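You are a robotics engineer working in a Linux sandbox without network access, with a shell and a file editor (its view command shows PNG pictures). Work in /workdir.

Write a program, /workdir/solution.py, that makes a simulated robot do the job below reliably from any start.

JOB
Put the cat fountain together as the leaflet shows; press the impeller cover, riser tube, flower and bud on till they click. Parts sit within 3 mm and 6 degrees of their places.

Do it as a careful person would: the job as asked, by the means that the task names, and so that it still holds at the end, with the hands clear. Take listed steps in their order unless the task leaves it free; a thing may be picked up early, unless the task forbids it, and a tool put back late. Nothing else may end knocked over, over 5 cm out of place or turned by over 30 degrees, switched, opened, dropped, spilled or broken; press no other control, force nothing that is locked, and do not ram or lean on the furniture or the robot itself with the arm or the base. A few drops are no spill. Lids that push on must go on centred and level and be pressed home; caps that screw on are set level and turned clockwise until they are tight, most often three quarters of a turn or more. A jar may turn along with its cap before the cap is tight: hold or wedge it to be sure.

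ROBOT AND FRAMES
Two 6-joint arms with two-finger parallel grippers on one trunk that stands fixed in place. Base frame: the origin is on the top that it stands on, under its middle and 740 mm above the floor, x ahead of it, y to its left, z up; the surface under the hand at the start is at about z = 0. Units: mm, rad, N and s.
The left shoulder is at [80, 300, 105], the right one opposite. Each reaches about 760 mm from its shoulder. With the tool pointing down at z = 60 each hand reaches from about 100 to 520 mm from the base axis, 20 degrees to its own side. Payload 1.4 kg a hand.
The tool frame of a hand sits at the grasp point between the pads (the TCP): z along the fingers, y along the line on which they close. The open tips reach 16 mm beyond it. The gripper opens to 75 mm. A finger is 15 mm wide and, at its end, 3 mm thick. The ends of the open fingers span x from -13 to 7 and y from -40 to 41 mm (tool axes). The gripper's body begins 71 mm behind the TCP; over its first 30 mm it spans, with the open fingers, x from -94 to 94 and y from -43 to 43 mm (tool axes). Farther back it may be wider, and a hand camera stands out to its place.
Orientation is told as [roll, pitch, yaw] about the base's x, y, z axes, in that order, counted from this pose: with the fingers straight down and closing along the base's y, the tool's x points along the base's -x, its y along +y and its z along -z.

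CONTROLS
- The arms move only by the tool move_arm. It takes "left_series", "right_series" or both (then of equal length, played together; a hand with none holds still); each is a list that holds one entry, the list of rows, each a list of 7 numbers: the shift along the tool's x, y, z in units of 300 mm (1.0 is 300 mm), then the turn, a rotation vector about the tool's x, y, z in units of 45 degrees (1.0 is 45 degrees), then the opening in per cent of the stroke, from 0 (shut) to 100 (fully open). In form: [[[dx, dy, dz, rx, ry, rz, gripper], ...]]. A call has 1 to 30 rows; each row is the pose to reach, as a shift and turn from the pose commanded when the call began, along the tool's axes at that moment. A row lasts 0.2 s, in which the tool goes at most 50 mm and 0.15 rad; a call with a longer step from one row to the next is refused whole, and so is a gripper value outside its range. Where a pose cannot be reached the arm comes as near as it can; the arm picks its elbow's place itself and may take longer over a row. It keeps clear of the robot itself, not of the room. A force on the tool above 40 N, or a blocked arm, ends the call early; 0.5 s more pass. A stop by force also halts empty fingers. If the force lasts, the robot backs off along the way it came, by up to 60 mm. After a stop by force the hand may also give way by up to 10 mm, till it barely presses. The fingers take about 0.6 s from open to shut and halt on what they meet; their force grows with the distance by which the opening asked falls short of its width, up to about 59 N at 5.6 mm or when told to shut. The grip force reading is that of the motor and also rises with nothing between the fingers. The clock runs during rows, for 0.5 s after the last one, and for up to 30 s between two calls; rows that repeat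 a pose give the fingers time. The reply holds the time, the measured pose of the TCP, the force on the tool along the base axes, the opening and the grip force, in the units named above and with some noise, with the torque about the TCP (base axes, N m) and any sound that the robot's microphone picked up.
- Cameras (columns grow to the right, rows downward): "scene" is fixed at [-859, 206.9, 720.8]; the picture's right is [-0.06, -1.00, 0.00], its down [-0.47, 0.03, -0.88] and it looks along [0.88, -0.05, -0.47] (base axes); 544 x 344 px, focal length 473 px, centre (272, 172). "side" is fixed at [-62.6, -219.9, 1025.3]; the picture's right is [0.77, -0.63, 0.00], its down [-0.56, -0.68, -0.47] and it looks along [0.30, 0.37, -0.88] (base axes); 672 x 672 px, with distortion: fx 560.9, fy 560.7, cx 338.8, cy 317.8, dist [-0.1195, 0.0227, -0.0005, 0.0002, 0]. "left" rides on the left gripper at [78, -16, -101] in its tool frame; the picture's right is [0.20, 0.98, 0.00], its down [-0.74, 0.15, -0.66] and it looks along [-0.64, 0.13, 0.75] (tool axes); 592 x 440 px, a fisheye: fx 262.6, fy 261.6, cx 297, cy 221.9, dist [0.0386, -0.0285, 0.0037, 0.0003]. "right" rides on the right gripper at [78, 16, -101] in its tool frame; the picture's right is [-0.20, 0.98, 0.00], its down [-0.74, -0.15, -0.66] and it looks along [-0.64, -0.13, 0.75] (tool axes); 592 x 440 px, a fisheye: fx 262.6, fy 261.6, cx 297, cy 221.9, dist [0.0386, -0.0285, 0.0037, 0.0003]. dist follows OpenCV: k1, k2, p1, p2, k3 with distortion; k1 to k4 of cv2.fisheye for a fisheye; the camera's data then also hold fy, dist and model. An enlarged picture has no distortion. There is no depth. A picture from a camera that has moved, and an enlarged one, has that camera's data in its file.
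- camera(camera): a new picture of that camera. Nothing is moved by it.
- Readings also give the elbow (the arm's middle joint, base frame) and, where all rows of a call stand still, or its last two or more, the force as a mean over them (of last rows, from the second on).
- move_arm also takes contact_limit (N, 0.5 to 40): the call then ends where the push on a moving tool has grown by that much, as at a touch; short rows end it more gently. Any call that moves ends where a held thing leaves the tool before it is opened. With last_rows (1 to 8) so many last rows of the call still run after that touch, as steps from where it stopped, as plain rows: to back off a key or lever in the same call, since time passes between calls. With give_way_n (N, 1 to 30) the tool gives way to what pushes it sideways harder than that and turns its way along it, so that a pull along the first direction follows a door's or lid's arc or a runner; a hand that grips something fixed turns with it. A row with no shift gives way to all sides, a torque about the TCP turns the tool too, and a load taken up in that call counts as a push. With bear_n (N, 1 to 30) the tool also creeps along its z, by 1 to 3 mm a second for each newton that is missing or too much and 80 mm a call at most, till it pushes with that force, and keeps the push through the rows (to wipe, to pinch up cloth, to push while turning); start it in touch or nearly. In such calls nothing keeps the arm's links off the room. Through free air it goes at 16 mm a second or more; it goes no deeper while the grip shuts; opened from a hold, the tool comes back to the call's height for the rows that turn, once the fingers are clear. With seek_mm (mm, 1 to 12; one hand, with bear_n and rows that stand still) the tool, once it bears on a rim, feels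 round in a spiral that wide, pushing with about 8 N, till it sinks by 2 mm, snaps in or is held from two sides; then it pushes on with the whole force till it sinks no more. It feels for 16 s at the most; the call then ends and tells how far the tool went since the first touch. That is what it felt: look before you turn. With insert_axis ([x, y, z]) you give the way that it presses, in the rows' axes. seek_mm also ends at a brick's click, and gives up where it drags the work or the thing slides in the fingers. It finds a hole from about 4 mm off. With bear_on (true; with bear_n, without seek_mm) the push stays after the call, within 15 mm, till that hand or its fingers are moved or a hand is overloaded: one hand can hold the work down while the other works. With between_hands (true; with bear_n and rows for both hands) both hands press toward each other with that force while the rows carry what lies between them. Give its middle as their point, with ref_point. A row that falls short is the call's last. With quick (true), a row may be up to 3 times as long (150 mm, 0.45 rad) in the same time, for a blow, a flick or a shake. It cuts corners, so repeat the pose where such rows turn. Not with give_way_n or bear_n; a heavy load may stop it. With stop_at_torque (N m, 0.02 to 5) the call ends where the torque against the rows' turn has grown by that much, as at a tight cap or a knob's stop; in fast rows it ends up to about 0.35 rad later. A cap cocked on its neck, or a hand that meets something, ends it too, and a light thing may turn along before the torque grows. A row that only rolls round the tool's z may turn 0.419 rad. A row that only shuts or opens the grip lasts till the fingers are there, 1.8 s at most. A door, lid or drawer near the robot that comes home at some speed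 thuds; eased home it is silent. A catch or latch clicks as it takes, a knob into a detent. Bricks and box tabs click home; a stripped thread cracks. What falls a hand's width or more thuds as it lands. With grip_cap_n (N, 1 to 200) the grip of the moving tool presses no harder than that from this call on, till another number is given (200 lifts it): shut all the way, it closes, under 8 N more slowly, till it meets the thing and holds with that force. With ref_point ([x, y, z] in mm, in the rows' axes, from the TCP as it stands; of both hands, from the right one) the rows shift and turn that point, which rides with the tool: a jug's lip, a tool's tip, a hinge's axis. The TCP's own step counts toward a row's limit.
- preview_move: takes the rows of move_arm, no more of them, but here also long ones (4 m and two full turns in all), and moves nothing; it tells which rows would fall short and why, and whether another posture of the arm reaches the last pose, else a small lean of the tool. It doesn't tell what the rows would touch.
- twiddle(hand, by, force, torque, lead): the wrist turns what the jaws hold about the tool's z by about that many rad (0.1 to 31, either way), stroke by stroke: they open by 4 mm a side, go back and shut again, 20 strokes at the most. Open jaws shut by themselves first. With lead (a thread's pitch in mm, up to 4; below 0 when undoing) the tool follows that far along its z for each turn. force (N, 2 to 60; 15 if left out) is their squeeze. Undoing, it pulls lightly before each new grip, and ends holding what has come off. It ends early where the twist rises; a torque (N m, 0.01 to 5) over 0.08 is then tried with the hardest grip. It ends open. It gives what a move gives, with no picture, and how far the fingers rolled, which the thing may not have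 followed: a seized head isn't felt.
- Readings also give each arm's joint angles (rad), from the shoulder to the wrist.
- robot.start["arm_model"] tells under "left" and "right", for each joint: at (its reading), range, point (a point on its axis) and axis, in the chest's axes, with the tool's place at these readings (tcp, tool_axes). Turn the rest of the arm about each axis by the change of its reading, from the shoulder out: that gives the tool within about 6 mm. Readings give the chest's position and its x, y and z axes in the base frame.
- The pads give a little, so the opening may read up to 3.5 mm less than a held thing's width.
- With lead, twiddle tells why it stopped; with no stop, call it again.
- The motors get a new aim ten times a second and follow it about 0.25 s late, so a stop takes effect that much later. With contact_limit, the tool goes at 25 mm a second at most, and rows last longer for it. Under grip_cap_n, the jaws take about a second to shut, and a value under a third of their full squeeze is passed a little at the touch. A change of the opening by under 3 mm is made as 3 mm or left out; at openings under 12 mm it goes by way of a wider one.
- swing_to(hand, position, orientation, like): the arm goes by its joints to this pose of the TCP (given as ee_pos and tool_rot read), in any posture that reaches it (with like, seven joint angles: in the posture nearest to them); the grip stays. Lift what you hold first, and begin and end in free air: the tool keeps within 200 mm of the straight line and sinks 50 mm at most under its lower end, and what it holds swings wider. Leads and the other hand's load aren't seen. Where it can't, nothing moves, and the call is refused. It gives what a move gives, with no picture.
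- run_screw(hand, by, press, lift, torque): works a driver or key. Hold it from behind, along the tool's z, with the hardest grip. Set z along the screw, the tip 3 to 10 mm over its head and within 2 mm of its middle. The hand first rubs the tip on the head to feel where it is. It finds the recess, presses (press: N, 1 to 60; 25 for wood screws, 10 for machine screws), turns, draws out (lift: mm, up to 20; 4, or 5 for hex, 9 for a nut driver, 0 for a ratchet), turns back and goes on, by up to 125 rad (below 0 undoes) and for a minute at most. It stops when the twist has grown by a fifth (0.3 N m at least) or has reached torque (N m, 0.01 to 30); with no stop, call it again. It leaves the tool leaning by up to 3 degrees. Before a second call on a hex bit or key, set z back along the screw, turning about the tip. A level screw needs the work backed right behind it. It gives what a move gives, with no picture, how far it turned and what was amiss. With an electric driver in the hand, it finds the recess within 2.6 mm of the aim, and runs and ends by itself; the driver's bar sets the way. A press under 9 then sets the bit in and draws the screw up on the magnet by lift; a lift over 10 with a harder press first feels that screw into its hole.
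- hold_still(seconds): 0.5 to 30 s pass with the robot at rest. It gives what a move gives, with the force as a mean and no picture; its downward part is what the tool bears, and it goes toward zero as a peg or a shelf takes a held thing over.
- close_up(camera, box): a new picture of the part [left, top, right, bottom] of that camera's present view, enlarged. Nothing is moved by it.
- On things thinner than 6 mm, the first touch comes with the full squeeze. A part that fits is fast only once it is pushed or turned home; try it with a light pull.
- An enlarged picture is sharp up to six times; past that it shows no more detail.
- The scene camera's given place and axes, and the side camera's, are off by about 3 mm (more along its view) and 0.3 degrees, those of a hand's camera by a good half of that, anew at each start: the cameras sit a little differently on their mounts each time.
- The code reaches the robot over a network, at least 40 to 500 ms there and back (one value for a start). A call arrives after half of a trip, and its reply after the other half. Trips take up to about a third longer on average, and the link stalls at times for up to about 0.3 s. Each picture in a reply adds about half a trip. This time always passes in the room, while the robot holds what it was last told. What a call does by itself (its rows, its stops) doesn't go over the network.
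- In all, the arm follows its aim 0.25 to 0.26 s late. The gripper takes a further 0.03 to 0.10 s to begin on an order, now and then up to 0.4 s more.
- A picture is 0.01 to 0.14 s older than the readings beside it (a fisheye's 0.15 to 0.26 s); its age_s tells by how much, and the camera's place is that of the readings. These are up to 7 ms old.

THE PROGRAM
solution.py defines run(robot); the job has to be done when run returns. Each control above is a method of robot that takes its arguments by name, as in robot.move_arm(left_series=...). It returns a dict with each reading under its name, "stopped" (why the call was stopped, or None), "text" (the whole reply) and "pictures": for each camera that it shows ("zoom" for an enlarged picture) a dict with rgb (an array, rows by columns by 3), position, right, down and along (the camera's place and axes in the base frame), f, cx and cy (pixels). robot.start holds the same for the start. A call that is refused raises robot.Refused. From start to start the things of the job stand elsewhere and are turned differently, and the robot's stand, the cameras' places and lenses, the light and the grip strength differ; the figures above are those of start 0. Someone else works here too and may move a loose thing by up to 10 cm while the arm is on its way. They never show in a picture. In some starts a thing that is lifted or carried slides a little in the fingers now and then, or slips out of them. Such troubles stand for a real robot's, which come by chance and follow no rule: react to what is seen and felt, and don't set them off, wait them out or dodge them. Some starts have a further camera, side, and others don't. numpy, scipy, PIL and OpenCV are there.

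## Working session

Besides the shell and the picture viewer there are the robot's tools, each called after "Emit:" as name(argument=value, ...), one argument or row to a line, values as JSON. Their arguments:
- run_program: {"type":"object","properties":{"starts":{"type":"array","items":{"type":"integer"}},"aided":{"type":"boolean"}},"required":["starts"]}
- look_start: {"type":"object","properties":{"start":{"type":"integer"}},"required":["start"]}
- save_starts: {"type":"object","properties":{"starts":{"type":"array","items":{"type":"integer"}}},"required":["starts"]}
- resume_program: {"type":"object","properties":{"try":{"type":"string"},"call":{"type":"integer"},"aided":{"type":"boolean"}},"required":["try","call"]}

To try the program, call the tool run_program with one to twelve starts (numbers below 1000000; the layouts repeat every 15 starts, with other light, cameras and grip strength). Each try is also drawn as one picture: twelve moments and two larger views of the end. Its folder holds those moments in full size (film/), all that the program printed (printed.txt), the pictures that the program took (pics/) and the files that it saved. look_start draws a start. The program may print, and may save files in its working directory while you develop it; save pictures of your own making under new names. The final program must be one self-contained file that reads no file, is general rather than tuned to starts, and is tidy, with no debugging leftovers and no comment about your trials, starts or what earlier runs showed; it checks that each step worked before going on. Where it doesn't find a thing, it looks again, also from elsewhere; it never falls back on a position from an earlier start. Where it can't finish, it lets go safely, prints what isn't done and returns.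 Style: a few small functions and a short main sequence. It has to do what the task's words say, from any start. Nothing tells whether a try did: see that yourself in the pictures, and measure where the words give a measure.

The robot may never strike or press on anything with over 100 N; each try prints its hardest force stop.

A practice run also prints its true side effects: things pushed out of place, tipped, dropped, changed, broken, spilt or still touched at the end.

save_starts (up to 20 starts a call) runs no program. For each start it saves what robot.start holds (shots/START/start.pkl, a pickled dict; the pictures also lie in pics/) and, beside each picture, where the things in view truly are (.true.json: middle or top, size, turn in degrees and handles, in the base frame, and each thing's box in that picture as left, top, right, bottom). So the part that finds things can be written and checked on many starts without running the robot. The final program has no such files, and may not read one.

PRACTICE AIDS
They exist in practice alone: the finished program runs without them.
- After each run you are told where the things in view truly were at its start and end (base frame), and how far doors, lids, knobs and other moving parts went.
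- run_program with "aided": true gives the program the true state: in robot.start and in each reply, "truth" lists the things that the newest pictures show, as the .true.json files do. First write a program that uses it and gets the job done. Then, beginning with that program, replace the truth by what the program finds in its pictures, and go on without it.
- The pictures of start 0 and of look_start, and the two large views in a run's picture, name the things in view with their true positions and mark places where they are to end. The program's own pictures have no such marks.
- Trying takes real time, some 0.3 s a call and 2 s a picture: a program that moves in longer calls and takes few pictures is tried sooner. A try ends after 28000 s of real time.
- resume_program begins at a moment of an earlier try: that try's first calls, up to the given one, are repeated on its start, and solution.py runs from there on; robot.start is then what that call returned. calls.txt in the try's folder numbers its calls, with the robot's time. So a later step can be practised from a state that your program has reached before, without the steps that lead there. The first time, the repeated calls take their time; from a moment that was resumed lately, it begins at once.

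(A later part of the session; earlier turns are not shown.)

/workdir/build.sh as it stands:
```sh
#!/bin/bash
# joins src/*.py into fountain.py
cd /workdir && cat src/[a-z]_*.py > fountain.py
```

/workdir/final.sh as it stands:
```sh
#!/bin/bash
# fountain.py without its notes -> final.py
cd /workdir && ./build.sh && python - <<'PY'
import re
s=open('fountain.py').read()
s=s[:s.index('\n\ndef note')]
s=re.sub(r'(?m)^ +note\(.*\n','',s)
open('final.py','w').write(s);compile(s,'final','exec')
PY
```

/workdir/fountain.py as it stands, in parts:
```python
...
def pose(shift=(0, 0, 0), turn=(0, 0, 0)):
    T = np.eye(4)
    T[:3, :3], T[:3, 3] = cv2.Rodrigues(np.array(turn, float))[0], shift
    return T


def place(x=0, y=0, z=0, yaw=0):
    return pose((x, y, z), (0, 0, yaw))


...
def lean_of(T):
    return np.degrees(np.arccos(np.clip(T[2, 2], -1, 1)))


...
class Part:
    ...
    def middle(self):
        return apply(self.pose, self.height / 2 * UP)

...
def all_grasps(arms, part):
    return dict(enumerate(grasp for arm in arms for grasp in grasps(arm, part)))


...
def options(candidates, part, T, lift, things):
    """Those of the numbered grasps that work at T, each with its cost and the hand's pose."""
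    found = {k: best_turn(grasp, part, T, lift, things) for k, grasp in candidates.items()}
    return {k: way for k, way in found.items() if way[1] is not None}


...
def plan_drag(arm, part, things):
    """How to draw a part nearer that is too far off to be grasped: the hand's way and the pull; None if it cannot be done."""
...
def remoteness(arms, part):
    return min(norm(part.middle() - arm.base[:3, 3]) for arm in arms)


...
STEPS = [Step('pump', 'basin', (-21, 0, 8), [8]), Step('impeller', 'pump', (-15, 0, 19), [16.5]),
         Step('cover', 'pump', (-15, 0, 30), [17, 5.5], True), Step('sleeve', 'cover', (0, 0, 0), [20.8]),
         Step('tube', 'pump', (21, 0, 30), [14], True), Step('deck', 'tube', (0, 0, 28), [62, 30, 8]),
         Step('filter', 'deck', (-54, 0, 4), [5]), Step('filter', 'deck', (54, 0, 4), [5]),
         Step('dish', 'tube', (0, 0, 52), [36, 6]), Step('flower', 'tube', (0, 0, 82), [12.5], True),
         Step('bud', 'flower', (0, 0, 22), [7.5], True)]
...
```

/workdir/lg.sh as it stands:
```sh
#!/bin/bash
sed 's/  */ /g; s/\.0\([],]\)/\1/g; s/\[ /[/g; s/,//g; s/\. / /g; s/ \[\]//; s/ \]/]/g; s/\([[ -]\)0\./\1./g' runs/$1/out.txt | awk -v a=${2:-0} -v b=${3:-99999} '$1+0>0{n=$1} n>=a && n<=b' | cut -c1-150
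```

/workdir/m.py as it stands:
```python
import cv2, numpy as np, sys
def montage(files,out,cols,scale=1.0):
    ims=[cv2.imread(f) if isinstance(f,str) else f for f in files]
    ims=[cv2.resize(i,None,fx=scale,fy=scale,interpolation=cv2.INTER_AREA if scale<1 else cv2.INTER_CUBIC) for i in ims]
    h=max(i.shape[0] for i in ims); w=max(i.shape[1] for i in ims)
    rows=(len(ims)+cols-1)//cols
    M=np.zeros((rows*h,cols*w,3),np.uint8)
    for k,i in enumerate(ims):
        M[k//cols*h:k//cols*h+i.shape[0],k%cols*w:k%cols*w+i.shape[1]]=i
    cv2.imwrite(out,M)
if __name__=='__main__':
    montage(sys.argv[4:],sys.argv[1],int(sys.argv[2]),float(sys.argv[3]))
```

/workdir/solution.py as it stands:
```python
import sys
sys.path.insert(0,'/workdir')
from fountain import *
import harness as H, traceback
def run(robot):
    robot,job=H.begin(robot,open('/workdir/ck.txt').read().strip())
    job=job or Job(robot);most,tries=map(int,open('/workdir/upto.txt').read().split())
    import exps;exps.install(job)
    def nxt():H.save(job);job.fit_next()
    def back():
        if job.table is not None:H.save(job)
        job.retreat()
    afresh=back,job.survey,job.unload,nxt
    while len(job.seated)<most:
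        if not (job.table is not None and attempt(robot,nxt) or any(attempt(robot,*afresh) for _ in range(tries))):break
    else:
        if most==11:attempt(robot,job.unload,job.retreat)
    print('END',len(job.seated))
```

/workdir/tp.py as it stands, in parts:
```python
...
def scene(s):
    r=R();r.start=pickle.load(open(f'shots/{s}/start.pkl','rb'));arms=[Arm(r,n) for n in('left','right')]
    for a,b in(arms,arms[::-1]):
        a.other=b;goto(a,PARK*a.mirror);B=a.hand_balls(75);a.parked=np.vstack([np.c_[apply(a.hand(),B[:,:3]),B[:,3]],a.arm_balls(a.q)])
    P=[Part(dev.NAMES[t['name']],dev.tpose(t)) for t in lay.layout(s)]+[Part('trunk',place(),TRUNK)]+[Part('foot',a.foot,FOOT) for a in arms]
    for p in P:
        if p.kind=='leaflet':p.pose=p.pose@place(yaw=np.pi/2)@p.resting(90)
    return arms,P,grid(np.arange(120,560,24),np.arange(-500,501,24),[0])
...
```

```bash
cd /workdir; ./lg.sh 049_start166 410 570 | grep -v -E "held" | uniq -w 12 | cut -c1-130 | head -60;  ./lg.sh 049_start160 150 225 | grep -v -E "held" | uniq -w 12 | cut -c1-130
```

```text
410 fit filter .71 moved [.6 .9 -.5 .2 -.2 -.4] err [1.2 1.1 1.2] true [268 314 122] 1
411 fit basin .72 moved [-.1 .3 .7 .3 .3 0] err [.6 -.2 18.5] true [314 285 48] 0
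412 fit deck .83 moved [-.1 -1.1 1.1 -.3 .1 -.2] err [-.4 .8 1.6] true [314 283 77] 0
414 slide 0 20.51 [-.5 -.1 9.3] .22
415 fit filter .68 moved [.1 0 .1 .1 -.1 -.2] err [1.6 1.3 1.2] true [267 313 88] 0
416 fit deck .79 moved [-.5 .3 -.4 -.2 -0 -.1] err [-.7 1.3 1.2] true [314 283 77] 0
416 EXP F
420 sink [-.7 .3 4.9] [1 -1.2 11.6] 
421 sink [-.6 .2 4.9] [.8 2.8 13.9] 
424 fit filter .4 moved [-.4 -.7 2.1 1.1 2.6 0] err [2.4 1.2 .4] true [267 313 81] 8
426 fit filter .42 moved [-.7 -.4 2 .2 1.2 0] err [1.7 1.2 .3] true [267 313 81] 8
426 off [0 0 -0 0 -0 .4]
429 gripped .0
Setback: the fingers did not get hold of the filter
503 == filter left 12.0 False
507 fit filter .8 moved [4.7 -1.6 -6.3 .2 .2 -0] err [1.2 .5 .6] true [269 315 78] 0
509 fit filter .78 moved [.4 .1 -.1 .2 .3 0] err [1.5 .8 .5] true [269 315 78] 0
511 at [0 -.9 .2]
512 gripped 46.7
518 fit filter .7 moved [1.1 .1 .1 -0 -.5 -.9] err [1.9 1.5 1.3] true [266 315 123] 1
519 fit basin .68 moved [-.7 -1.6 -.7 .3 .4 -0] err [1 .4 18.5] true [314 285 48] 0
520 fit deck .77 moved [-.1 -1 1.2 -.3 .1 .4] err [1.1 1.6 1.7] true [313 283 77] 0
522 slide 0 21.42 [.1 .5 10.3] .17
523 fit filter .69 moved [-0 -.1 -0 -.1 -.1 -.2] err [1.5 .4 1.1] true [268 315 89] 1
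524 fit deck .73 moved [.1 -.1 -.6 -.2 -.1 .2] err [1.1 1.4 1.1] true [313 283 77] 0
528 dip [0 .] 0 [-.2 .2 -3.5] .92 [-3 -2 -1.]
529 sink [-.9 .3 -.3] [4.3 1.3 7.6] 
530 sink [-.8 -.2 -.9] [-.5 1.4 8] 
533 fit filter .76 moved [-.8 .2 -.4 0 .5 -0] err [1.7 .3 .7] true [267 314 78] 0
534 off [-.8 .2 -.4 .2 .3 0]
543 == filter right .0 [288 -60.]
548 fit filter .77 moved [.6 -.3 -.4 -0 .2 .1] err [-1 -1.8 .3] true [323 -210 8] 0
550 fit filter .73 moved [.1 .2 -.1 -.1 .1 -0] err [-1 -1.6 .3] true [323 -210 8] 0
552 at [0 .2 -1.2]
553 gripped 47.7
558 fit filter .71 moved [.6 -.9 .7 -.4 0 -.1] err [-.6 -1.8 .8] true [289 -60 38] 1
560 sink [.2 -.6 .1] [1.8 -.2 4.7] 
561 sink [-.1 -.1 0] [1.1 1.6 6.2] 
564 == filter left 6.0 False
570 fit filter .77 moved [1.6 .7 1.2 -0 .1 0] err [.1 -.2 1.3] true [289 -59 8] 0
150 fit basin .71 moved [-1.1 .7 -.3 .2 .1 -.1] err [-2.1 -.2 -.3] true [394 152 48] 0
152 slide 0 26.1 [-.9 .8 13.8] .2
153 fit pump .7 moved [-.1 -0 .1 -.2 .1 0] err [-2.1 .3 .7] true [376 140 43] 0
154 fit basin .62 moved [-0 .2 -.2 .3 .1 .1] err [-2.2 -.1 -.4] true [394 152 48] 0
154 EXP P
165 sink [-1.2 -.4 8.1] [-1 -.1 6.2] 
166 sink [-.7 .1 7.7] [1.3 .4 8.3] 
169 fit pump .39 moved [.3 -1.1 5.2 3.3 .6 -1.4] err [-.5 -2 .9] true [377 140 34] 12
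171 fit pump .43 moved [1.1 -.9 1.2 2.3 -.1 -1.1] err [-.5 -1.2 -3.2] true [377 140 34] 12
171 off [-0 -0 0 0 -0 -.]
176 gripped 44.2
177 fit pump .39 moved [-1.1 -3.1 -3.2 .4 .6 -.1] err [-1.2 -2.3 2.3] true [376 142 34] 13
178 slide 0 9.84 [-.3 1.9 12.3] .41
179 fit pump .4 moved [-1.3 -1.5 -3.8 .3 .2 -.1] err [-1.5 -2.5 3.2] true [376 142 35] 11
180 fit basin .61 moved [.2 .5 1.5 .4 .2 -0] err [-2.3 .4 1] true [394 152 48] 0
184 dip [0 .] 0 [.5 -.5 .8] .5 [-5.2 1.8 2.1]
185 dip [0 .] 5 [.8 -.9 .6] .58 [-5.6 2.4 .7]
186 dip [0 .] 9 [1.5 -1.6 -.3] .7 [-6.9 2.6 -.5]
187 sink [1.9 -2 -.8] [4.4 0 6.2] 
188 fit pump .4 moved [-2.5 -1.7 -3.2 .5 1.6 1] err [-1.7 -2.7 2.1] true [378 138 33] 8
202 dip [0 .] 0 [-.4 -0 .9] .37 [-7.3 2.6 2.1]
203 dip [0 .] 5 [.8 -.8 .9] .32 [-5.2 3 .1]
204 dip [0 .] 9 [1.9 -1.2 -.4] .23 [-4.1 1.3 .5]
205 sink [2.2 -1.3 -.1] [6.3 -2 7.8] 
206 fit pump .39 moved [-3.3 -1.3 -2.7 .7 2.3 .5] err [-2 -.9 2.9] true [378 137 33] 8
212 dip [.1 -1.2] 0 [1.1 -1 1.1] .32 [-5.9 2 1.7]
213 dip [.1 -1.2] 5 [1.4 -.8 1.1] .48 [-5.3 1.4 1.8]
214 dip [.1 -1.2] 9 [2.3 -1.4 -.1] .83 [-5.2 2.1 .5]
215 sink [1.3 -1.3 .4] [7.1 -2.9 3.8] 
216 fit pump .43 moved [-.2 -.9 -5.4 .4 .5 0] err [-.3 -.9 .8] true [378 138 33] 8
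217 sink [1.9 -1.2 2.4] [8 -2.4 3.5] 
220 fit pump .69 moved [.8 -.6 -.2 -.1 .2 -.5] err [-1.4 .2 .9] true [377 140 30] 0
221 off [.8 -.6 -.2 -.4 0 -.5]
```

```bash
cd /workdir; echo "{}" > exp.txt; ./final.sh; cp final.py solution.py; cp final.py final_050.py; python -m pyflakes final.py 2>&1 | head; grep -n "note" final.py; tail -25 final.py
```

```text
python3.13: No module named pyflakes
def misjudged(arm, mouth):
    """How far along its line of sight the camera has misplaced the load, given that this rests on the mouth."""
    ray = (arm.load.pose - arm.hand() @ arm.mount)[:3, 3]
    return ray / ray[2] * np.clip((arm.load.pose - mouth)[2, 3], -2, 2)


def attempt(robot, *actions):
    """Whether the actions all went through."""
    try:
        for action in actions:
            action()
    except (Trouble, robot.Refused, ValueError) as trouble:
        print('Setback:', trouble)
        return False
    return True


def run(robot):
    job = Job(robot)
    afresh = job.retreat, job.survey, job.unload, job.fit_next
    while len(job.seated) < len(STEPS):
        if not (job.seated and attempt(robot, job.fit_next) or any(attempt(robot, *afresh) for _ in range(TRIES))):
            print('Not in place:', ', '.join(step.kind for step in STEPS[len(job.seated):]))
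            break
    any(attempt(robot, job.unload, job.retreat) for _ in range(TRIES))
```

Emit:
run_program(
  starts=[170,171,172,173,174,175,176,177,178,179,180,181],
)

```text
start 170: the program ran to its end; ended at 1196 s after 939 calls; force stops 0; side effects: none; picture: runs/050_start170/film.png
truly, at the start (base frame, mm): fountain basin middle [214.0, 209.0, 48.0], turned -98.0 degrees; fountain pump middle [460.0, 369.0, 22.0], turned 25.0 degrees; pump impeller middle [382.0, 245.0, 14.0], turned 31.0 degrees; sponge sleeve middle [403.0, 685.0, 12.0], turned 78.0 degrees; filter deck middle [308.0, 443.0, 11.0], turned -97.0 degrees; carbon filter middle [408.0, -161.0, 8.0], turned -43.0 degrees; carbon filter middle [360.0, -275.0, 8.0], turned -1.0 degrees; drinking dish middle [164.0, -12.0, 13.0], turned -10.0 degrees; impeller cover middle [413.0, 297.0, 11.0], turned -152.0 degrees; riser tube middle [416.0, 3.0, 53.0], turned -75.0 degrees; flower spout middle [298.0, 592.0, 15.0], turned -20.0 degrees; flower bud middle [334.0, -159.0, 9.0], turned 126.0 degrees; leaflet middle [628.0, 274.0, 133.0], turned -93.0 degrees; drying stand middle [408.0, 34.0, 12.0], turned -75.0 degrees
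truly, at the end (base frame, mm): fountain basin middle [214.0, 209.0, 48.0], turned -98.0 degrees; fountain pump middle [216.0, 231.0, 30.0], turned -98.0 degrees; pump impeller middle [218.0, 246.0, 41.0], turned -51.0 degrees; sponge sleeve middle [218.0, 245.0, 50.0], turned -178.0 degrees; filter deck middle [213.0, 210.0, 77.0], turned -98.0 degrees; carbon filter middle [220.0, 264.0, 78.0], turned 8.0 degrees; carbon filter middle [205.0, 156.0, 78.0], turned 65.0 degrees; drinking dish middle [213.0, 209.0, 103.0], turned 83.0 degrees; riser tube middle [213.0, 210.0, 85.0], turned -53.0 degrees; flower spout middle [213.0, 210.0, 135.0], turned -104.0 degrees; flower bud middle [213.0, 210.0, 151.0], turned 167.0 degrees; leaflet middle [628.0, 274.0, 133.0], turned -93.0 degrees

start 171: the program ran to its end; ended at 1039 s after 683 calls; force stops 0; side effects: none; picture: runs/050_start171/film.png
truly, at the start (base frame, mm): fountain basin middle [298.0, 79.0, 48.0], turned -118.0 degrees; fountain pump middle [479.0, 201.0, 22.0], turned 126.0 degrees; pump impeller middle [476.0, 35.0, 14.0], turned -68.0 degrees; sponge sleeve middle [436.0, 378.0, 12.0], turned 93.0 degrees; filter deck middle [280.0, 313.0, 11.0], turned 9.0 degrees; carbon filter middle [278.0, -413.0, 8.0], turned 22.0 degrees; carbon filter middle [517.0, -301.0, 8.0], turned -13.0 degrees; drinking dish middle [319.0, -167.0, 13.0], turned -86.0 degrees; impeller cover middle [464.0, 297.0, 11.0], turned -162.0 degrees; riser tube middle [483.0, -175.0, 53.0], turned -90.0 degrees; flower spout middle [333.0, 524.0, 15.0], turned -92.0 degrees; flower bud middle [246.0, -307.0, 9.0], turned 97.0 degrees; drying stand middle [483.0, -143.0, 12.0], turned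 -90.0 degrees; leaflet middle [675.0, 41.0, 133.0], turned -100.0 degrees
truly, at the end (base frame, mm): fountain basin middle [298.0, 79.0, 48.0], turned -118.0 degrees; fountain pump middle [308.0, 97.0, 30.0], turned -117.0 degrees; pump impeller middle [315.0, 111.0, 41.0], turned 91.0 degrees; sponge sleeve middle [315.0, 111.0, 50.0], turned -33.0 degrees; filter deck middle [298.0, 79.0, 77.0], turned -118.0 degrees; carbon filter middle [323.0, 126.0, 78.0], turned 113.0 degrees; drinking dish middle [298.0, 79.0, 103.0], turned -118.0 degrees; impeller cover middle [315.0, 111.0, 49.0], turned 146.0 degrees; riser tube middle [299.0, 79.0, 85.0], turned -47.0 degrees; flower spout middle [299.0, 79.0, 135.0], turned -170.0 degrees; flower bud middle [299.0, 79.0, 151.0], turned -148.0 degrees; drying stand middle [484.0, -143.0, 12.0], turned -89.0 degrees

start 172: the program ran to its end; ended at 953 s after 662 calls; force stops 0; side effects: none; picture: runs/050_start172/film.png
truly, at the start (base frame, mm): fountain basin middle [328.0, -218.0, 48.0], turned 26.0 degrees; fountain pump middle [510.0, -12.0, 22.0], turned -155.0 degrees; pump impeller middle [500.0, -221.0, 14.0], turned 151.0 degrees; sponge sleeve middle [319.0, 238.0, 12.0], turned 58.0 degrees; filter deck middle [189.0, 30.0, 11.0], turned 153.0 degrees; carbon filter middle [585.0, -669.0, 8.0], turned -15.0 degrees; carbon filter middle [525.0, -334.0, 8.0], turned 152.0 degrees; drinking dish middle [212.0, -467.0, 13.0], turned 77.0 degrees; impeller cover middle [372.0, 43.0, 11.0], turned -140.0 degrees; riser tube middle [456.0, -486.0, 53.0], turned -52.0 degrees; flower spout middle [588.0, 147.0, 15.0], turned 129.0 degrees; flower bud middle [422.0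, -641.0, 9.0], turned -5.0 degrees; drying stand middle [437.0, -460.0, 12.0], turned -52.0 degrees
truly, at the end (base frame, mm): fountain basin middle [328.0, -218.0, 48.0], turned 26.0 degrees; fountain pump middle [309.0, -228.0, 30.0], turned 26.0 degrees; pump impeller middle [296.0, -235.0, 41.0], turned -122.0 degrees; sponge sleeve middle [296.0, -234.0, 50.0], turned 51.0 degrees; filter deck middle [328.0, -219.0, 77.0], turned 26.0 degrees; carbon filter middle [376.0, -196.0, 78.0], turned 40.0 degrees; carbon filter middle [278.0, -243.0, 78.0], turned -92.0 degrees; drinking dish middle [328.0, -219.0, 103.0], turned -154.0 degrees; impeller cover middle [296.0, -235.0, 49.0], turned -70.0 degrees; riser tube middle [328.0, -219.0, 85.0], turned 21.0 degrees; flower spout middle [328.0, -219.0, 135.0], turned 50.0 degrees; flower bud middle [328.0, -219.0, 151.0], turned 52.0 degrees; drying stand middle [441.0, -461.0, 12.0], turned -51.0 degrees

start 173: the program ran to its end; ended at 1157 s after 1035 calls; force stops 0; side effects: none; picture: runs/050_start173/film.png
truly, at the start (base frame, mm): fountain basin middle [385.0, 182.0, 48.0], turned -139.0 degrees; fountain pump middle [612.0, 215.0, 22.0], turned -29.0 degrees; pump impeller middle [597.0, 145.0, 14.0], turned -48.0 degrees; sponge sleeve middle [757.0, 545.0, 12.0], turned -78.0 degrees; filter deck middle [475.0, 426.0, 11.0], turned -13.0 degrees; carbon filter middle [190.0, -246.0, 8.0], turned 149.0 degrees; carbon filter middle [19.0, -167.0, 8.0], turned -153.0 degrees; drinking dish middle [167.0, 64.0, 13.0], turned -140.0 degrees; impeller cover middle [488.0, 71.0, 11.0], turned 22.0 degrees; riser tube middle [280.0, -81.0, 53.0], turned -132.0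 degrees; flower spout middle [617.0, 502.0, 15.0], turned 131.0 degrees; flower bud middle [538.0, 22.0, 9.0], turned 156.0 degrees; drying stand middle [302.0, -58.0, 12.0], turned -132.0 degrees; leaflet middle [745.0, 29.0, 133.0], turned -136.0 degrees
truly, at the end (base frame, mm): fountain basin middle [385.0, 182.0, 48.0], turned -139.0 degrees; fountain pump middle [400.0, 195.0, 30.0], turned -139.0 degrees; pump impeller middle [411.0, 205.0, 41.0], turned -46.0 degrees; sponge sleeve middle [411.0, 205.0, 50.0], turned -35.0 degrees; filter deck middle [385.0, 182.0, 77.0], turned 41.0 degrees; carbon filter middle [343.0, 145.0, 78.0], turned 11.0 degrees; carbon filter middle [424.0, 217.0, 78.0], turned -83.0 degrees; drinking dish middle [384.0, 181.0, 103.0], turned -140.0 degrees; riser tube middle [384.0, 181.0, 85.0], turned -89.0 degrees; flower spout middle [384.0, 181.0, 135.0], turned 2.0 degrees; flower bud middle [384.0, 181.0, 151.0], turned 135.0 degrees; drying stand middle [302.0, -58.0, 12.0], turned -132.0 degrees

start 174: the program ran to its end; ended at 1198 s after 1198 calls; force stops 0; side effects: none; picture: runs/050_start174/film.png
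truly, at the start (base frame, mm): fountain basin middle [333.0, 74.0, 48.0], turned -39.0 degrees; fountain pump middle [233.0, 213.0, 22.0], turned 61.0 degrees; pump impeller middle [399.0, -83.0, 14.0], turned 61.0 degrees; sponge sleeve middle [597.0, 260.0, 12.0], turned -38.0 degrees; filter deck middle [352.0, 360.0, 11.0], turned -6.0 degrees; carbon filter middle [195.0, -276.0, 8.0], turned 64.0 degrees; carbon filter middle [14.0, -165.0, 8.0], turned -19.0 degrees; drinking dish middle [154.0, -46.0, 13.0], turned -130.0 degrees; impeller cover middle [460.0, 118.0, 11.0], turned -38.0 degrees; riser tube middle [251.0, -143.0, 53.0], turned -127.0 degrees; flower spout middle [729.0, 285.0, 15.0], turned -34.0 degrees; flower bud middle [133.0, -343.0, 9.0], turned -118.0 degrees; drying stand middle [270.0, -117.0, 12.0], turned -127.0 degrees; leaflet middle [572.0, -107.0, 133.0], turned -133.0 degrees
truly, at the end (base frame, mm): fountain basin middle [333.0, 74.0, 48.0], turned -39.0 degrees; fountain pump middle [317.0, 86.0, 30.0], turned -39.0 degrees; pump impeller middle [305.0, 95.0, 41.0], turned 81.0 degrees; sponge sleeve middle [305.0, 95.0, 50.0], turned -112.0 degrees; filter deck middle [333.0, 73.0, 77.0], turned -38.0 degrees; carbon filter middle [375.0, 40.0, 78.0], turned 88.0 degrees; carbon filter middle [289.0, 107.0, 78.0], turned -165.0 degrees; drinking dish middle [334.0, 74.0, 103.0], turned -38.0 degrees; riser tube middle [333.0, 73.0, 85.0], turned 180.0 degrees; flower spout middle [333.0, 73.0, 135.0], turned -77.0 degrees; flower bud middle [333.0, 73.0, 151.0], turned 174.0 degrees; drying stand middle [271.0, -117.0, 12.0], turned -126.0 degrees

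start 175: the program ran to its end; ended at 1286 s after 939 calls; force stops 0; side effects: none; picture: runs/050_start175/film.png
truly, at the start (base frame, mm): fountain basin middle [394.0, 152.0, 48.0], turned 36.0 degrees; fountain pump middle [587.0, 516.0, 22.0], turned 19.0 degrees; pump impeller middle [476.0, -51.0, 14.0], turned -90.0 degrees; sponge sleeve middle [719.0, 282.0, 12.0], turned 148.0 degrees; filter deck middle [454.0, 403.0, 11.0], turned -64.0 degrees; carbon filter middle [137.0, -77.0, 8.0], turned 152.0 degrees; carbon filter middle [199.0, -146.0, 8.0], turned -84.0 degrees; drinking dish middle [216.0, 29.0, 13.0], turned -49.0 degrees; impeller cover middle [596.0, 272.0, 11.0], turned 107.0 degrees; riser tube middle [314.0, -87.0, 53.0], turned -136.0 degrees; flower spout middle [818.0, 459.0, 15.0], turned 116.0 degrees; flower bud middle [48.0, -75.0, 9.0], turned -84.0 degrees; drying stand middle [337.0, -64.0, 12.0], turned -136.0 degrees; leaflet middle [747.0, 53.0, 133.0], turned -135.0 degrees
truly, at the end (base frame, mm): fountain basin middle [393.0, 152.0, 48.0], turned 36.0 degrees; fountain pump middle [376.0, 139.0, 30.0], turned 36.0 degrees; pump impeller middle [364.0, 130.0, 41.0], turned -99.0 degrees; sponge sleeve middle [364.0, 130.0, 50.0], turned 144.0 degrees; filter deck middle [394.0, 151.0, 77.0], turned -144.0 degrees; carbon filter middle [437.0, 182.0, 78.0], turned -98.0 degrees; carbon filter middle [350.0, 119.0, 78.0], turned -63.0 degrees; drinking dish middle [393.0, 151.0, 103.0], turned 37.0 degrees; riser tube middle [393.0, 151.0, 85.0], turned -99.0 degrees; flower spout middle [393.0, 151.0, 135.0], turned 75.0 degrees; flower bud middle [393.0, 151.0, 151.0], turned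 149.0 degrees; drying stand middle [338.0, -66.0, 12.0], turned -135.0 degrees
Setback: the pump is not where it was

start 176: the program ran to its end; ended at 943 s after 607 calls; force stops 0; side effects: none; picture: runs/050_start176/film.png
truly, at the start (base frame, mm): fountain basin middle [272.0, 82.0, 48.0], turned 179.0 degrees; fountain pump middle [428.0, 240.0, 22.0], turned -107.0 degrees; pump impeller middle [487.0, -265.0, 14.0], turned -75.0 degrees; sponge sleeve middle [192.0, 523.0, 12.0], turned 99.0 degrees; filter deck middle [244.0, 308.0, 11.0], turned 28.0 degrees; carbon filter middle [487.0, 57.0, 8.0], turned 153.0 degrees; carbon filter middle [523.0, -128.0, 8.0], turned -50.0 degrees; drinking dish middle [259.0, -157.0, 13.0], turned -108.0 degrees; impeller cover middle [460.0, 367.0, 11.0], turned 124.0 degrees; riser tube middle [423.0, -133.0, 53.0], turned -91.0 degrees; flower spout middle [459.0, 490.0, 15.0], turned -113.0 degrees; flower bud middle [472.0, -334.0, 9.0], turned -21.0 degrees; drying stand middle [424.0, -101.0, 12.0], turned -91.0 degrees; leaflet middle [631.0, 330.0, 133.0], turned -97.0 degrees
truly, at the end (base frame, mm): fountain basin middle [272.0, 82.0, 48.0], turned 179.0 degrees; fountain pump middle [293.0, 83.0, 30.0], turned 180.0 degrees; sponge sleeve middle [308.0, 83.0, 50.0], turned 48.0 degrees; filter deck middle [273.0, 82.0, 77.0], turned -1.0 degrees; carbon filter middle [326.0, 82.0, 78.0], turned -147.0 degrees; carbon filter middle [218.0, 83.0, 78.0], turned -68.0 degrees; drinking dish middle [273.0, 82.0, 103.0], turned -1.0 degrees; impeller cover middle [308.0, 82.0, 49.0], turned 120.0 degrees; riser tube middle [272.0, 83.0, 85.0], turned -50.0 degrees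; flower spout middle [272.0, 83.0, 135.0], turned 173.0 degrees; flower bud middle [272.0, 83.0, 151.0], turned 38.0 degrees; drying stand middle [425.0, -100.0, 12.0], turned -90.0 degrees; leaflet middle [631.0, 330.0, 133.0], turned -97.0 degrees

start 177: the program ran to its end; ended at 1035 s after 712 calls; force stops 0; side effects: none; picture: runs/050_start177/film.png
truly, at the start (base frame, mm): fountain basin middle [245.0, 77.0, 48.0], turned -82.0 degrees; fountain pump middle [402.0, 139.0, 22.0], turned -170.0 degrees; pump impeller middle [410.0, -300.0, 14.0], turned -119.0 degrees; sponge sleeve middle [500.0, 409.0, 12.0], turned -25.0 degrees; filter deck middle [228.0, 346.0, 11.0], turned -82.0 degrees; carbon filter middle [422.0, -440.0, 8.0], turned 4.0 degrees; carbon filter middle [505.0, -228.0, 8.0], turned 75.0 degrees; drinking dish middle [245.0, -156.0, 13.0], turned -101.0 degrees; impeller cover middle [458.0, 522.0, 11.0], turned 170.0 degrees; riser tube middle [384.0, -177.0, 53.0], turned -109.0 degrees; flower spout middle [432.0, 318.0, 15.0], turned -74.0 degrees; flower bud middle [138.0, -364.0, 9.0], turned -7.0 degrees; drying stand middle [395.0, -147.0, 12.0], turned -109.0 degrees; leaflet middle [600.0, 40.0, 133.0], turned -99.0 degrees
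truly, at the end (base frame, mm): fountain basin middle [245.0, 77.0, 48.0], turned -82.0 degrees; fountain pump middle [241.0, 98.0, 30.0], turned -82.0 degrees; pump impeller middle [239.0, 113.0, 41.0], turned -113.0 degrees; sponge sleeve middle [240.0, 113.0, 50.0], turned -89.0 degrees; filter deck middle [245.0, 77.0, 77.0], turned -82.0 degrees; carbon filter middle [252.0, 23.0, 78.0], turned 132.0 degrees; carbon filter middle [237.0, 131.0, 78.0], turned 53.0 degrees; drinking dish middle [244.0, 77.0, 103.0], turned -82.0 degrees; impeller cover middle [239.0, 113.0, 49.0], turned 133.0 degrees; riser tube middle [244.0, 77.0, 85.0], turned -56.0 degrees; flower spout middle [244.0, 77.0, 135.0], turned -121.0 degrees; flower bud middle [244.0, 77.0, 151.0], turned -2.0 degrees; drying stand middle [396.0, -147.0, 12.0], turned -108.0 degrees

start 178: the program ran to its end; ended at 1557 s after 1047 calls; force stops 0; side effects: none; picture: runs/050_start178/film.png
truly, at the start (base frame, mm): fountain basin middle [218.0, 212.0, 48.0], turned 179.0 degrees; fountain pump middle [375.0, 491.0, 22.0], turned 77.0 degrees; pump impeller middle [389.0, 328.0, 14.0], turned 160.0 degrees; sponge sleeve middle [391.0, 609.0, 12.0], turned 39.0 degrees; filter deck middle [189.0, 493.0, 11.0], turned 129.0 degrees; carbon filter middle [648.0, 14.0, 8.0], turned -148.0 degrees; carbon filter middle [600.0, -70.0, 8.0], turned -162.0 degrees; drinking dish middle [182.0, -1.0, 13.0], turned -85.0 degrees; impeller cover middle [419.0, 681.0, 11.0], turned -148.0 degrees; riser tube middle [369.0, 48.0, 53.0], turned -98.0 degrees; flower spout middle [287.0, 698.0, 15.0], turned 23.0 degrees; flower bud middle [425.0, -92.0, 9.0], turned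 -74.0 degrees; leaflet middle [608.0, 352.0, 133.0], turned -85.0 degrees; drying stand middle [374.0, 80.0, 12.0], turned -98.0 degrees
truly, at the end (base frame, mm): fountain basin middle [218.0, 212.0, 48.0], turned 179.0 degrees; fountain pump middle [238.0, 212.0, 30.0], turned 179.0 degrees; pump impeller middle [253.0, 213.0, 41.0], turned 89.0 degrees; sponge sleeve middle [253.0, 213.0, 50.0], turned -17.0 degrees; filter deck middle [217.0, 213.0, 77.0], turned -2.0 degrees; carbon filter middle [664.0, 24.0, 8.0], turned -157.0 degrees; carbon filter middle [162.0, 215.0, 78.0], turned -14.0 degrees; drinking dish middle [182.0, -1.0, 13.0], turned -85.0 degrees; impeller cover middle [253.0, 212.0, 49.0], turned 172.0 degrees; riser tube middle [217.0, 213.0, 85.0], turned -39.0 degrees; flower spout middle [287.0, 698.0, 15.0], turned 23.0 degrees; flower bud middle [425.0, -92.0, 9.0], turned -74.0 degrees; leaflet middle [608.0, 352.0, 133.0], turned -85.0 degrees; drying stand middle [374.0, 80.0, 12.0], turned -98.0 degrees
Setback: the impeller is not where it was
Setback: the fingers did not get hold of the filter
Setback: no hand reaches the filter
Setback: no hand reaches the filter
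Setback: no hand reaches the filter
Setback: no hand reaches the filter
Setback: no hand reaches the filter
Setback: no hand reaches the filter
Setback: no hand reaches the filter
Setback: no hand reaches the filter
Not in place: filter, dish, flower, bud

start 179: the program ran to its end; ended at 1455 s after 1095 calls; force stops 0; side effects: none; picture: runs/050_start179/film.png
truly, at the start (base frame, mm): fountain basin middle [423.0, 232.0, 48.0], turned 47.0 degrees; fountain pump middle [608.0, 254.0, 22.0], turned 52.0 degrees; pump impeller middle [419.0, -102.0, 14.0], turned 82.0 degrees; sponge sleeve middle [727.0, 289.0, 12.0], turned -167.0 degrees; filter deck middle [477.0, 519.0, 11.0], turned -171.0 degrees; carbon filter middle [155.0, -137.0, 8.0], turned -175.0 degrees; carbon filter middle [397.0, -247.0, 8.0], turned -1.0 degrees; drinking dish middle [244.0, 56.0, 13.0], turned -120.0 degrees; impeller cover middle [497.0, 95.0, 11.0], turned 87.0 degrees; riser tube middle [337.0, -78.0, 53.0], turned -123.0 degrees; flower spout middle [749.0, 479.0, 15.0], turned 50.0 degrees; flower bud middle [108.0, 122.0, 9.0], turned -136.0 degrees; drying stand middle [355.0, -51.0, 12.0], turned -123.0 degrees; leaflet middle [689.0, 3.0, 133.0], turned -132.0 degrees
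truly, at the end (base frame, mm): fountain basin middle [423.0, 232.0, 48.0], turned 47.0 degrees; fountain pump middle [408.0, 216.0, 30.0], turned 47.0 degrees; pump impeller middle [397.0, 205.0, 41.0], turned -100.0 degrees; sponge sleeve middle [397.0, 205.0, 50.0], turned 61.0 degrees; filter deck middle [422.0, 233.0, 77.0], turned -133.0 degrees; carbon filter middle [385.0, 193.0, 78.0], turned -143.0 degrees; carbon filter middle [458.0, 273.0, 78.0], turned 167.0 degrees; drinking dish middle [422.0, 231.0, 103.0], turned -133.0 degrees; impeller cover middle [397.0, 205.0, 49.0], turned -104.0 degrees; riser tube middle [422.0, 232.0, 85.0], turned -80.0 degrees; flower spout middle [422.0, 232.0, 135.0], turned 40.0 degrees; flower bud middle [422.0, 232.0, 151.0], turned -103.0 degrees; drying stand middle [355.0, -52.0, 12.0], turned -122.0 degrees
Setback: the sleeve does not sit in its place
Setback: the cover is not where it was

start 180: the program ran to its end; ended at 1146 s after 1117 calls; force stops 0; side effects: none; picture: runs/050_start180/film.png
truly, at the start (base frame, mm): fountain basin middle [325.0, 162.0, 48.0], turned 81.0 degrees; fountain pump middle [599.0, 182.0, 22.0], turned -67.0 degrees; pump impeller middle [403.0, 12.0, 14.0], turned 173.0 degrees; sponge sleeve middle [678.0, 407.0, 12.0], turned -2.0 degrees; filter deck middle [503.0, 331.0, 11.0], turned -130.0 degrees; carbon filter middle [205.0, -207.0, 8.0], turned 1.0 degrees; carbon filter middle [-3.0, -149.0, 8.0], turned 156.0 degrees; drinking dish middle [141.0, -64.0, 13.0], turned -135.0 degrees; impeller cover middle [496.0, 84.0, 11.0], turned -98.0 degrees; riser tube middle [273.0, -149.0, 53.0], turned -123.0 degrees; flower spout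 middle [763.0, 460.0, 15.0], turned -174.0 degrees; flower bud middle [217.0, -287.0, 9.0], turned -126.0 degrees; drying stand middle [290.0, -122.0, 12.0], turned -123.0 degrees; leaflet middle [652.0, -2.0, 133.0], turned -143.0 degrees
truly, at the end (base frame, mm): fountain basin middle [325.0, 162.0, 48.0], turned 81.0 degrees; fountain pump middle [321.0, 142.0, 30.0], turned 81.0 degrees; pump impeller middle [318.0, 128.0, 41.0], turned -82.0 degrees; filter deck middle [325.0, 164.0, 77.0], turned 81.0 degrees; carbon filter middle [316.0, 110.0, 78.0], turned 68.0 degrees; carbon filter middle [332.0, 217.0, 78.0], turned 100.0 degrees; drinking dish middle [325.0, 162.0, 103.0], turned -100.0 degrees; impeller cover middle [319.0, 127.0, 49.0], turned 137.0 degrees; riser tube middle [325.0, 163.0, 85.0], turned -90.0 degrees; flower spout middle [325.0, 163.0, 135.0], turned 147.0 degrees; flower bud middle [325.0, 163.0, 151.0], turned 14.0 degrees; drying stand middle [291.0, -123.0, 12.0], turned -122.0 degrees

start 181: the program ran to its end; ended at 1266 s after 809 calls; force stops 0; side effects: none; picture: runs/050_start181/film.png
truly, at the start (base frame, mm): fountain basin middle [314.0, 285.0, 48.0], turned 146.0 degrees; fountain pump middle [552.0, 226.0, 22.0], turned 173.0 degrees; pump impeller middle [87.0, -39.0, 14.0], turned -170.0 degrees; sponge sleeve middle [565.0, 337.0, 12.0], turned -45.0 degrees; filter deck middle [582.0, 535.0, 11.0], turned -145.0 degrees; carbon filter middle [323.0, -210.0, 8.0], turned 81.0 degrees; carbon filter middle [169.0, -203.0, 8.0], turned 122.0 degrees; drinking dish middle [194.0, 95.0, 13.0], turned -146.0 degrees; impeller cover middle [672.0, 436.0, 11.0], turned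 4.0 degrees; riser tube middle [347.0, 36.0, 53.0], turned -137.0 degrees; flower spout middle [667.0, 331.0, 15.0], turned 114.0 degrees; flower bud middle [46.0, -127.0, 9.0], turned -147.0 degrees; drying stand middle [370.0, 58.0, 12.0], turned -137.0 degrees; leaflet middle [616.0, 40.0, 133.0], turned -132.0 degrees
truly, at the end (base frame, mm): fountain basin middle [314.0, 284.0, 48.0], turned 146.0 degrees; fountain pump middle [332.0, 273.0, 30.0], turned 145.0 degrees; pump impeller middle [344.0, 263.0, 41.0], turned -140.0 degrees; sponge sleeve middle [344.0, 264.0, 50.0], turned -63.0 degrees; filter deck middle [314.0, 284.0, 77.0], turned 146.0 degrees; carbon filter middle [269.0, 315.0, 78.0], turned -137.0 degrees; drinking dish middle [315.0, 284.0, 103.0], turned -34.0 degrees; impeller cover middle [344.0, 264.0, 49.0], turned -49.0 degrees; riser tube middle [315.0, 285.0, 85.0], turned -67.0 degrees; flower spout middle [315.0, 285.0, 135.0], turned 76.0 degrees; flower bud middle [315.0, 285.0, 151.0], turned 85.0 degrees; drying stand middle [372.0, 57.0, 12.0], turned -136.0 degrees
```

```bash
cd /workdir; cat tp.py; cat pf.py; cat rs.py; ls runs/050_start171 runs/050_start171/film; ls runs/050_start171/pics | tail -30 | tr '\n' ' '
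```

```text
import sys,time,pickle,dev,lay
from fountain import *
class R:
    n=0
    def preview_move(s,**k):R.n+=1;return {'text':''}
def scene(s):
    r=R();r.start=pickle.load(open(f'shots/{s}/start.pkl','rb'));arms=[Arm(r,n) for n in('left','right')]
    for a,b in(arms,arms[::-1]):
        a.other=b;goto(a,PARK*a.mirror);B=a.hand_balls(75);a.parked=np.vstack([np.c_[apply(a.hand(),B[:,:3]),B[:,3]],a.arm_balls(a.q)])
    P=[Part(dev.NAMES[t['name']],dev.tpose(t)) for t in lay.layout(s)]+[Part('trunk',place(),TRUNK)]+[Part('foot',a.foot,FOOT) for a in arms]
    for p in P:
        if p.kind=='leaflet':p.pose=p.pose@place(yaw=np.pi/2)@p.resting(90)
    return arms,P,grid(np.arange(120,560,24),np.arange(-500,501,24),[0])
def goto(a,q):a.q=a.aim=a.trailing=q
def go(a,T,P):goto(a.other,PARK*a.other.mirror);goto(a,sum(route(a,T,P),[])[-1])
if __name__=='__main__':
  for s in map(int,sys.argv[1:]):
    arms,P,table=scene(s);done=[];out=[];t0=time.time()
    for st in STEPS:
        for p in P:
            w=p.kind in HOLDS and p not in done and too_far(arms,p,P,p.kind==st.kind) and next(((a,*w) for a in arms if (w:=plan_drag(a,p,P))),None)
            if w:
                a,way,pull=w;H,op=way[0];a.grip=a.opening=op;go(a,hover(a,pose(20*unit(pull))@H,15),P);out.append('DRAG %s %d %d'%(p.kind,lean_of(H),norm(pull)));p.pose=pose(pull)@p.pose
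        p=min((p for p in P if p.kind==st.kind and p not in done),key=lambda p:remoteness(arms,p),default=None)
        if p is None: out.append(st.kind+' unseen');continue
        done.append(p);seat=next(h for h in P if h.kind==st.host).pose@pose(st.seat);o=st.kind[:2]+':'
        try:
            for _ in range(3):
                g,H,stop=plan_carry(arms,p,seat,st.gates[0]+24,P,table);a=g.arm;o+='%s%d'%(a.name[0].upper(),round(lean_of(g.pose)))
                a.grip=a.opening=gap(g);go(a,hover(a,H,35),P);a.load=p;a.held=inv(H)@p.pose;a.grip=a.opening=g.width
                T,l=(seat,st.gates[0]+10) if stop is None else (stop,30)
                c,H=best_turn(g,p,T,l,P);go(a,place(z=l)@H,P)
                if stop is None and st.host=='tube':
                    E=place(z=st.gates[0])@H;L=lookout(a,E,next(h for h in P if h.kind=='tube'),P);o+='(%d %d %d)'%(norm((L-E)[:2,3]),round((L-E)[2,3]),lean_of(L@inv(E)))
                a.load=None;p.pose=T
                if stop is None:break
                o+='>'
        except Trouble as e: o+='!!'+str(e)
        for a in arms:a.load=None
        p.pose=seat;out.append(o)
    print(s,' '.join(out),'%.0fs'%(time.time()-t0),R.n,flush=True)
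import json,sys,pickle,numpy as np,cv2
from fountain import *
np.set_printoptions(precision=1,suppress=True)
class R:pass
r=R();r.start=pickle.load(open('shots/0/start.pkl','rb'))
def view(run,n,name='left',opening=30):
    a=Arm(r,name);p=json.load(open(f'runs/{run}/pics/{n}.json'));p['rgb']=cv2.imread(f'runs/{run}/pics/{n}.png')[...,::-1].copy()
    a.q=a.trailing=angles(inv(a.foot)@camera_pose(p)@inv(a.told_mount));a.opening=opening
    return a,View(a,p)
if __name__=='__main__':
    held=None
    for n in '485','491','497':
        a,v=view('044_start130',n+'_zoom');best=(0,0)
        for G in [inv(held)] if held is not None else [g.pose for g in grasps(a,Part('deck',place())) if round(lean_of(g.pose)) in(0,12,24)]:
            p=Part('deck',a.hand()@inv(G));q=fit(p,[v],[],(3,2,3,1,6,7),a.hand()@place(z=-8),SEARCHES[:1 if held is None else 6]);best=max(best,(q,p.pose),key=lambda t:t[0])
        h=inv(a.hand())@best[1];print(n,round(best[0],2),a.hand()[:3,3],a.q.round(2).tolist(),twist(best[1])[:3],lean_of(best[1]),lean_of(a.hand()),held is not None and twist(h@inv(held))*[1,1,1,57,57,57]);held=h
"""replay the surveys of a final run from its saved pictures"""
import json,sys,glob,pickle,numpy as np,cv2,dev
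import fountain as F
from fountain import *
np.set_printoptions(precision=1,suppress=True)
class R:pass
def setup(run):
    r=R();st=run.split('start')[1];r.start=pickle.load(open(f'shots/{st}/start.pkl','rb'))
    A={n:Arm(r,n) for n in('left','right')};A['left'].other,A['right'].other=A['right'],A['left']
    return A
def view(run,A,n,name=None,opening=75):
    p=json.load(open(f'runs/{run}/pics/{n}.json'));p['rgb']=cv2.imread(f'runs/{run}/pics/{n}.png')[...,::-1].copy()
    a=A[name or n.split('_')[1]];a.q=a.trailing=angles(inv(a.foot)@camera_pose(p)@inv(a.told_mount));a.opening=opening
    return View(a,p)
def views(run,A,lo,hi):
    N=sorted((f.split('/')[-1][:-4] for f in glob.glob(f'runs/{run}/pics/*t.png')),key=lambda n:int(n.split('_')[0]))
    V=[view(run,A,n) for n in N if lo<=int(n.split('_')[0])<=hi][:20]
    for a in A.values():a.wood=wood_tint([v for v in V if v.arm is a])
    return V
if __name__=='__main__':
    run=sys.argv[1];A=setup(run);V=views(run,A,1,99);print(calibrate(list(A.values()),V))
    C=Chart(V);T=[Part('trunk',place(),TRUNK)]+[Part('foot',a.foot,FOOT) for a in A.values()]
    for k in LOOKS:
        for _ in range(1+(k=='filter')):
            if k=='filter':print([(round(float(s),2),P[:2,3]) for s,P in C.guesses(Part(k,place()),10,[BLACK],T,4)])
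            p=find(Part(k,place()),C,T);T+=[p]*bool(p);print(k,p and p.middle())
    pickle.dump((A,V,T),open('rs.pkl','wb'))
    v=view(run,A,'447_right');print(v.arm.hand()[:3,3],lean_of(v.arm.hand()),v.project(np.array([[585,-669,8.]])))
    im=np.uint8(255*C.layer(3)[...,[BLACK,WOOD,PALE]]);im[C.table==0]//=2;cv2.imwrite('v/a.png',cv2.resize(im[::-1,::-1],None,fx=1.5,fy=1.5))
runs/050_start171:
calls.txt
film
film.png
pics
printed.txt
solution.py

runs/050_start171/film:
00_0s.png
01_44s.png
02_74s.png
03_146s.png
04_186s.png
05_266s.png
06_330s.png
07_460s.png
08_572s.png
09_791s.png
10_926s.png
11_1039s.png
614_zoom.json 614_zoom.png 618_zoom.json 618_zoom.png 629_zoom.json 629_zoom.png 641_zoom.json 641_zoom.png 657_zoom.json 657_zoom.png 694_right.json 694_right.png 696_zoom.json 696_zoom.png 698_zoom.json 698_zoom.png 708_right.json 708_right.png 710_zoom.json 710_zoom.png 711_zoom.json 711_zoom.png 712_zoom.json 712_zoom.png 715_zoom.json 715_zoom.png 716_zoom.json 716_zoom.png 730_zoom.json 730_zoom.png 
```

View /workdir/runs/050_start178/film.png

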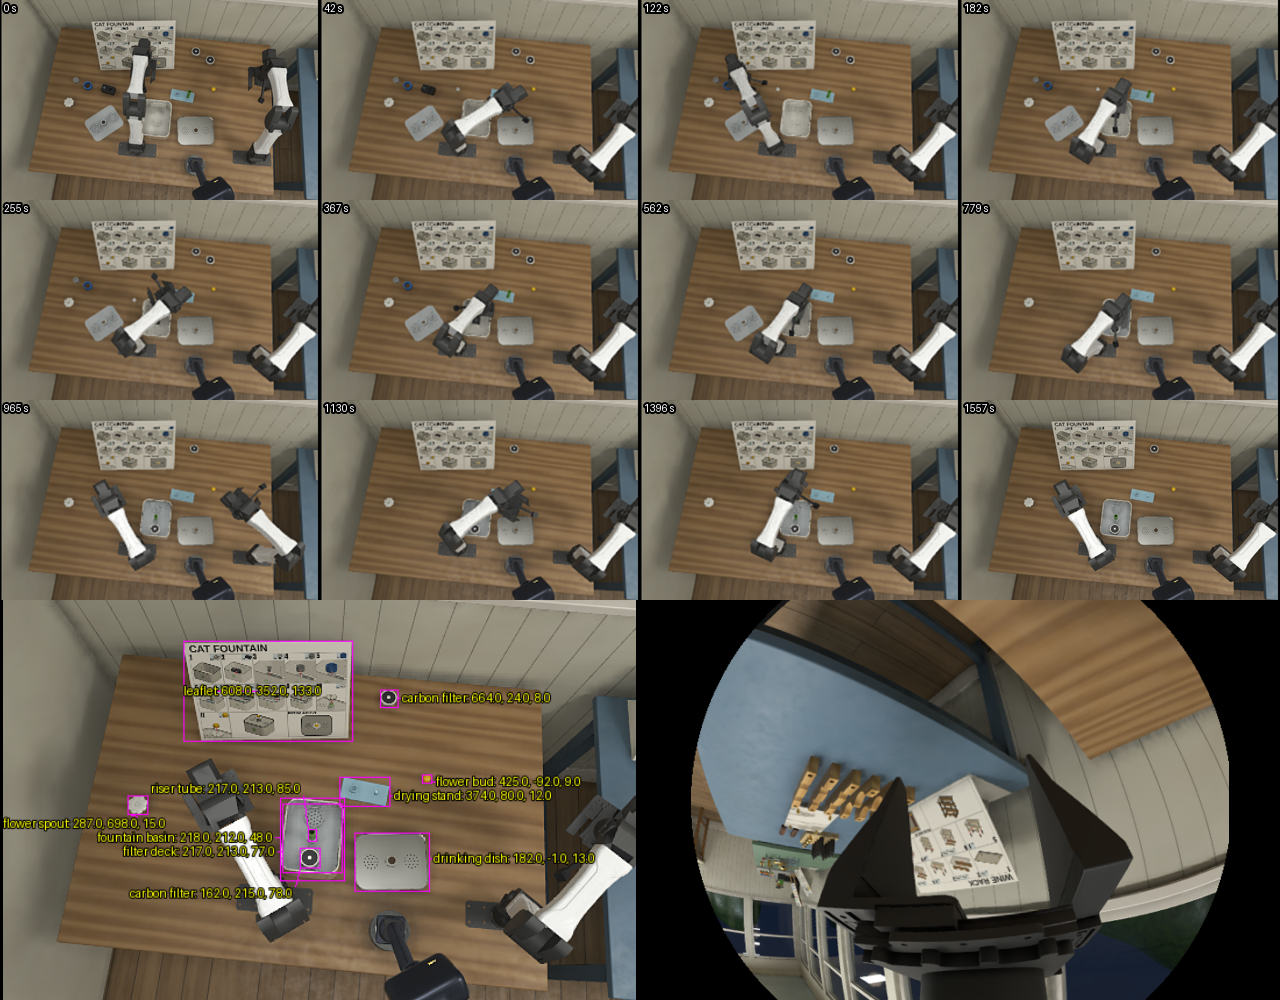

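```bash
cd /workdir; cat > t50.py <<'EOF'
from tp import *
import fountain as F
np.set_printoptions(precision=1,suppress=True)
arms,P,table=scene(13);done=[]
for st in STEPS[:7]:
    p=min((p for p in P if p.kind==st.kind and p not in done),key=lambda p:remoteness(arms,p));done.append(p);p.pose=next(h for h in P if h.kind==st.host).pose@pose(st.seat)
f=next(p for p in P if p.kind=='filter' and p not in done)
for xy in (648,14),(655,19),(664,24),(675,30):
    f.pose=place(*xy);E=all_grasps(arms,f);o=options(E,f,f.pose,30,P)
    print(xy,[round(norm(f.middle()-a.base[:3,3])) for a in arms],[(E[k].arm.name,round(lean_of(E[k].pose)),round(c,1)) for k,(c,_) in o.items()])
    for a in arms:
        for without in (None,'leaflet','stand','tube','basin','bud','dish'):
            w=plan_drag(a,f,[p for p in P if p.kind!=without])
            if w:print('  ',a.name,without,lean_of(w[0][0][0]),w[1]);break
        else:print('  ',a.name,'none',bool(plan_drag(a,f,[f])))
EOF
OMP_NUM_THREADS=1 python t50.py; python m.py v/a.png 2 1 runs/050_start171/film/09_791s.png runs/050_start171/film/10_926s.png runs/050_start181/film/0[89]*.png
```

```text
(648, 14) [651, 664] [('right', 49, np.float64(7.5)), ('right', 51, np.float64(9.9)), ('right', 52, np.float64(13.5)), ('right', 49, np.float64(6.1)), ('right', 51, np.float64(8.5)), ('right', 52, np.float64(11.7))]
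   left none False
   right none False
(655, 19) [655, 673] [('right', 49, np.float64(20.1)), ('right', 51, np.float64(11.9)), ('right', 52, np.float64(14.7)), ('right', 49, np.float64(11.7)), ('right', 51, np.float64(9.9)), ('right', 52, np.float64(12.6))]
   left none False
   right none False
(664, 24) [661, 683] [('right', 52, np.float64(21.7)), ('right', 51, np.float64(20.0)), ('right', 52, np.float64(16.6))]
   left none False
   right none False
(675, 30) [669, 696] []
   left none False
   right none False
```

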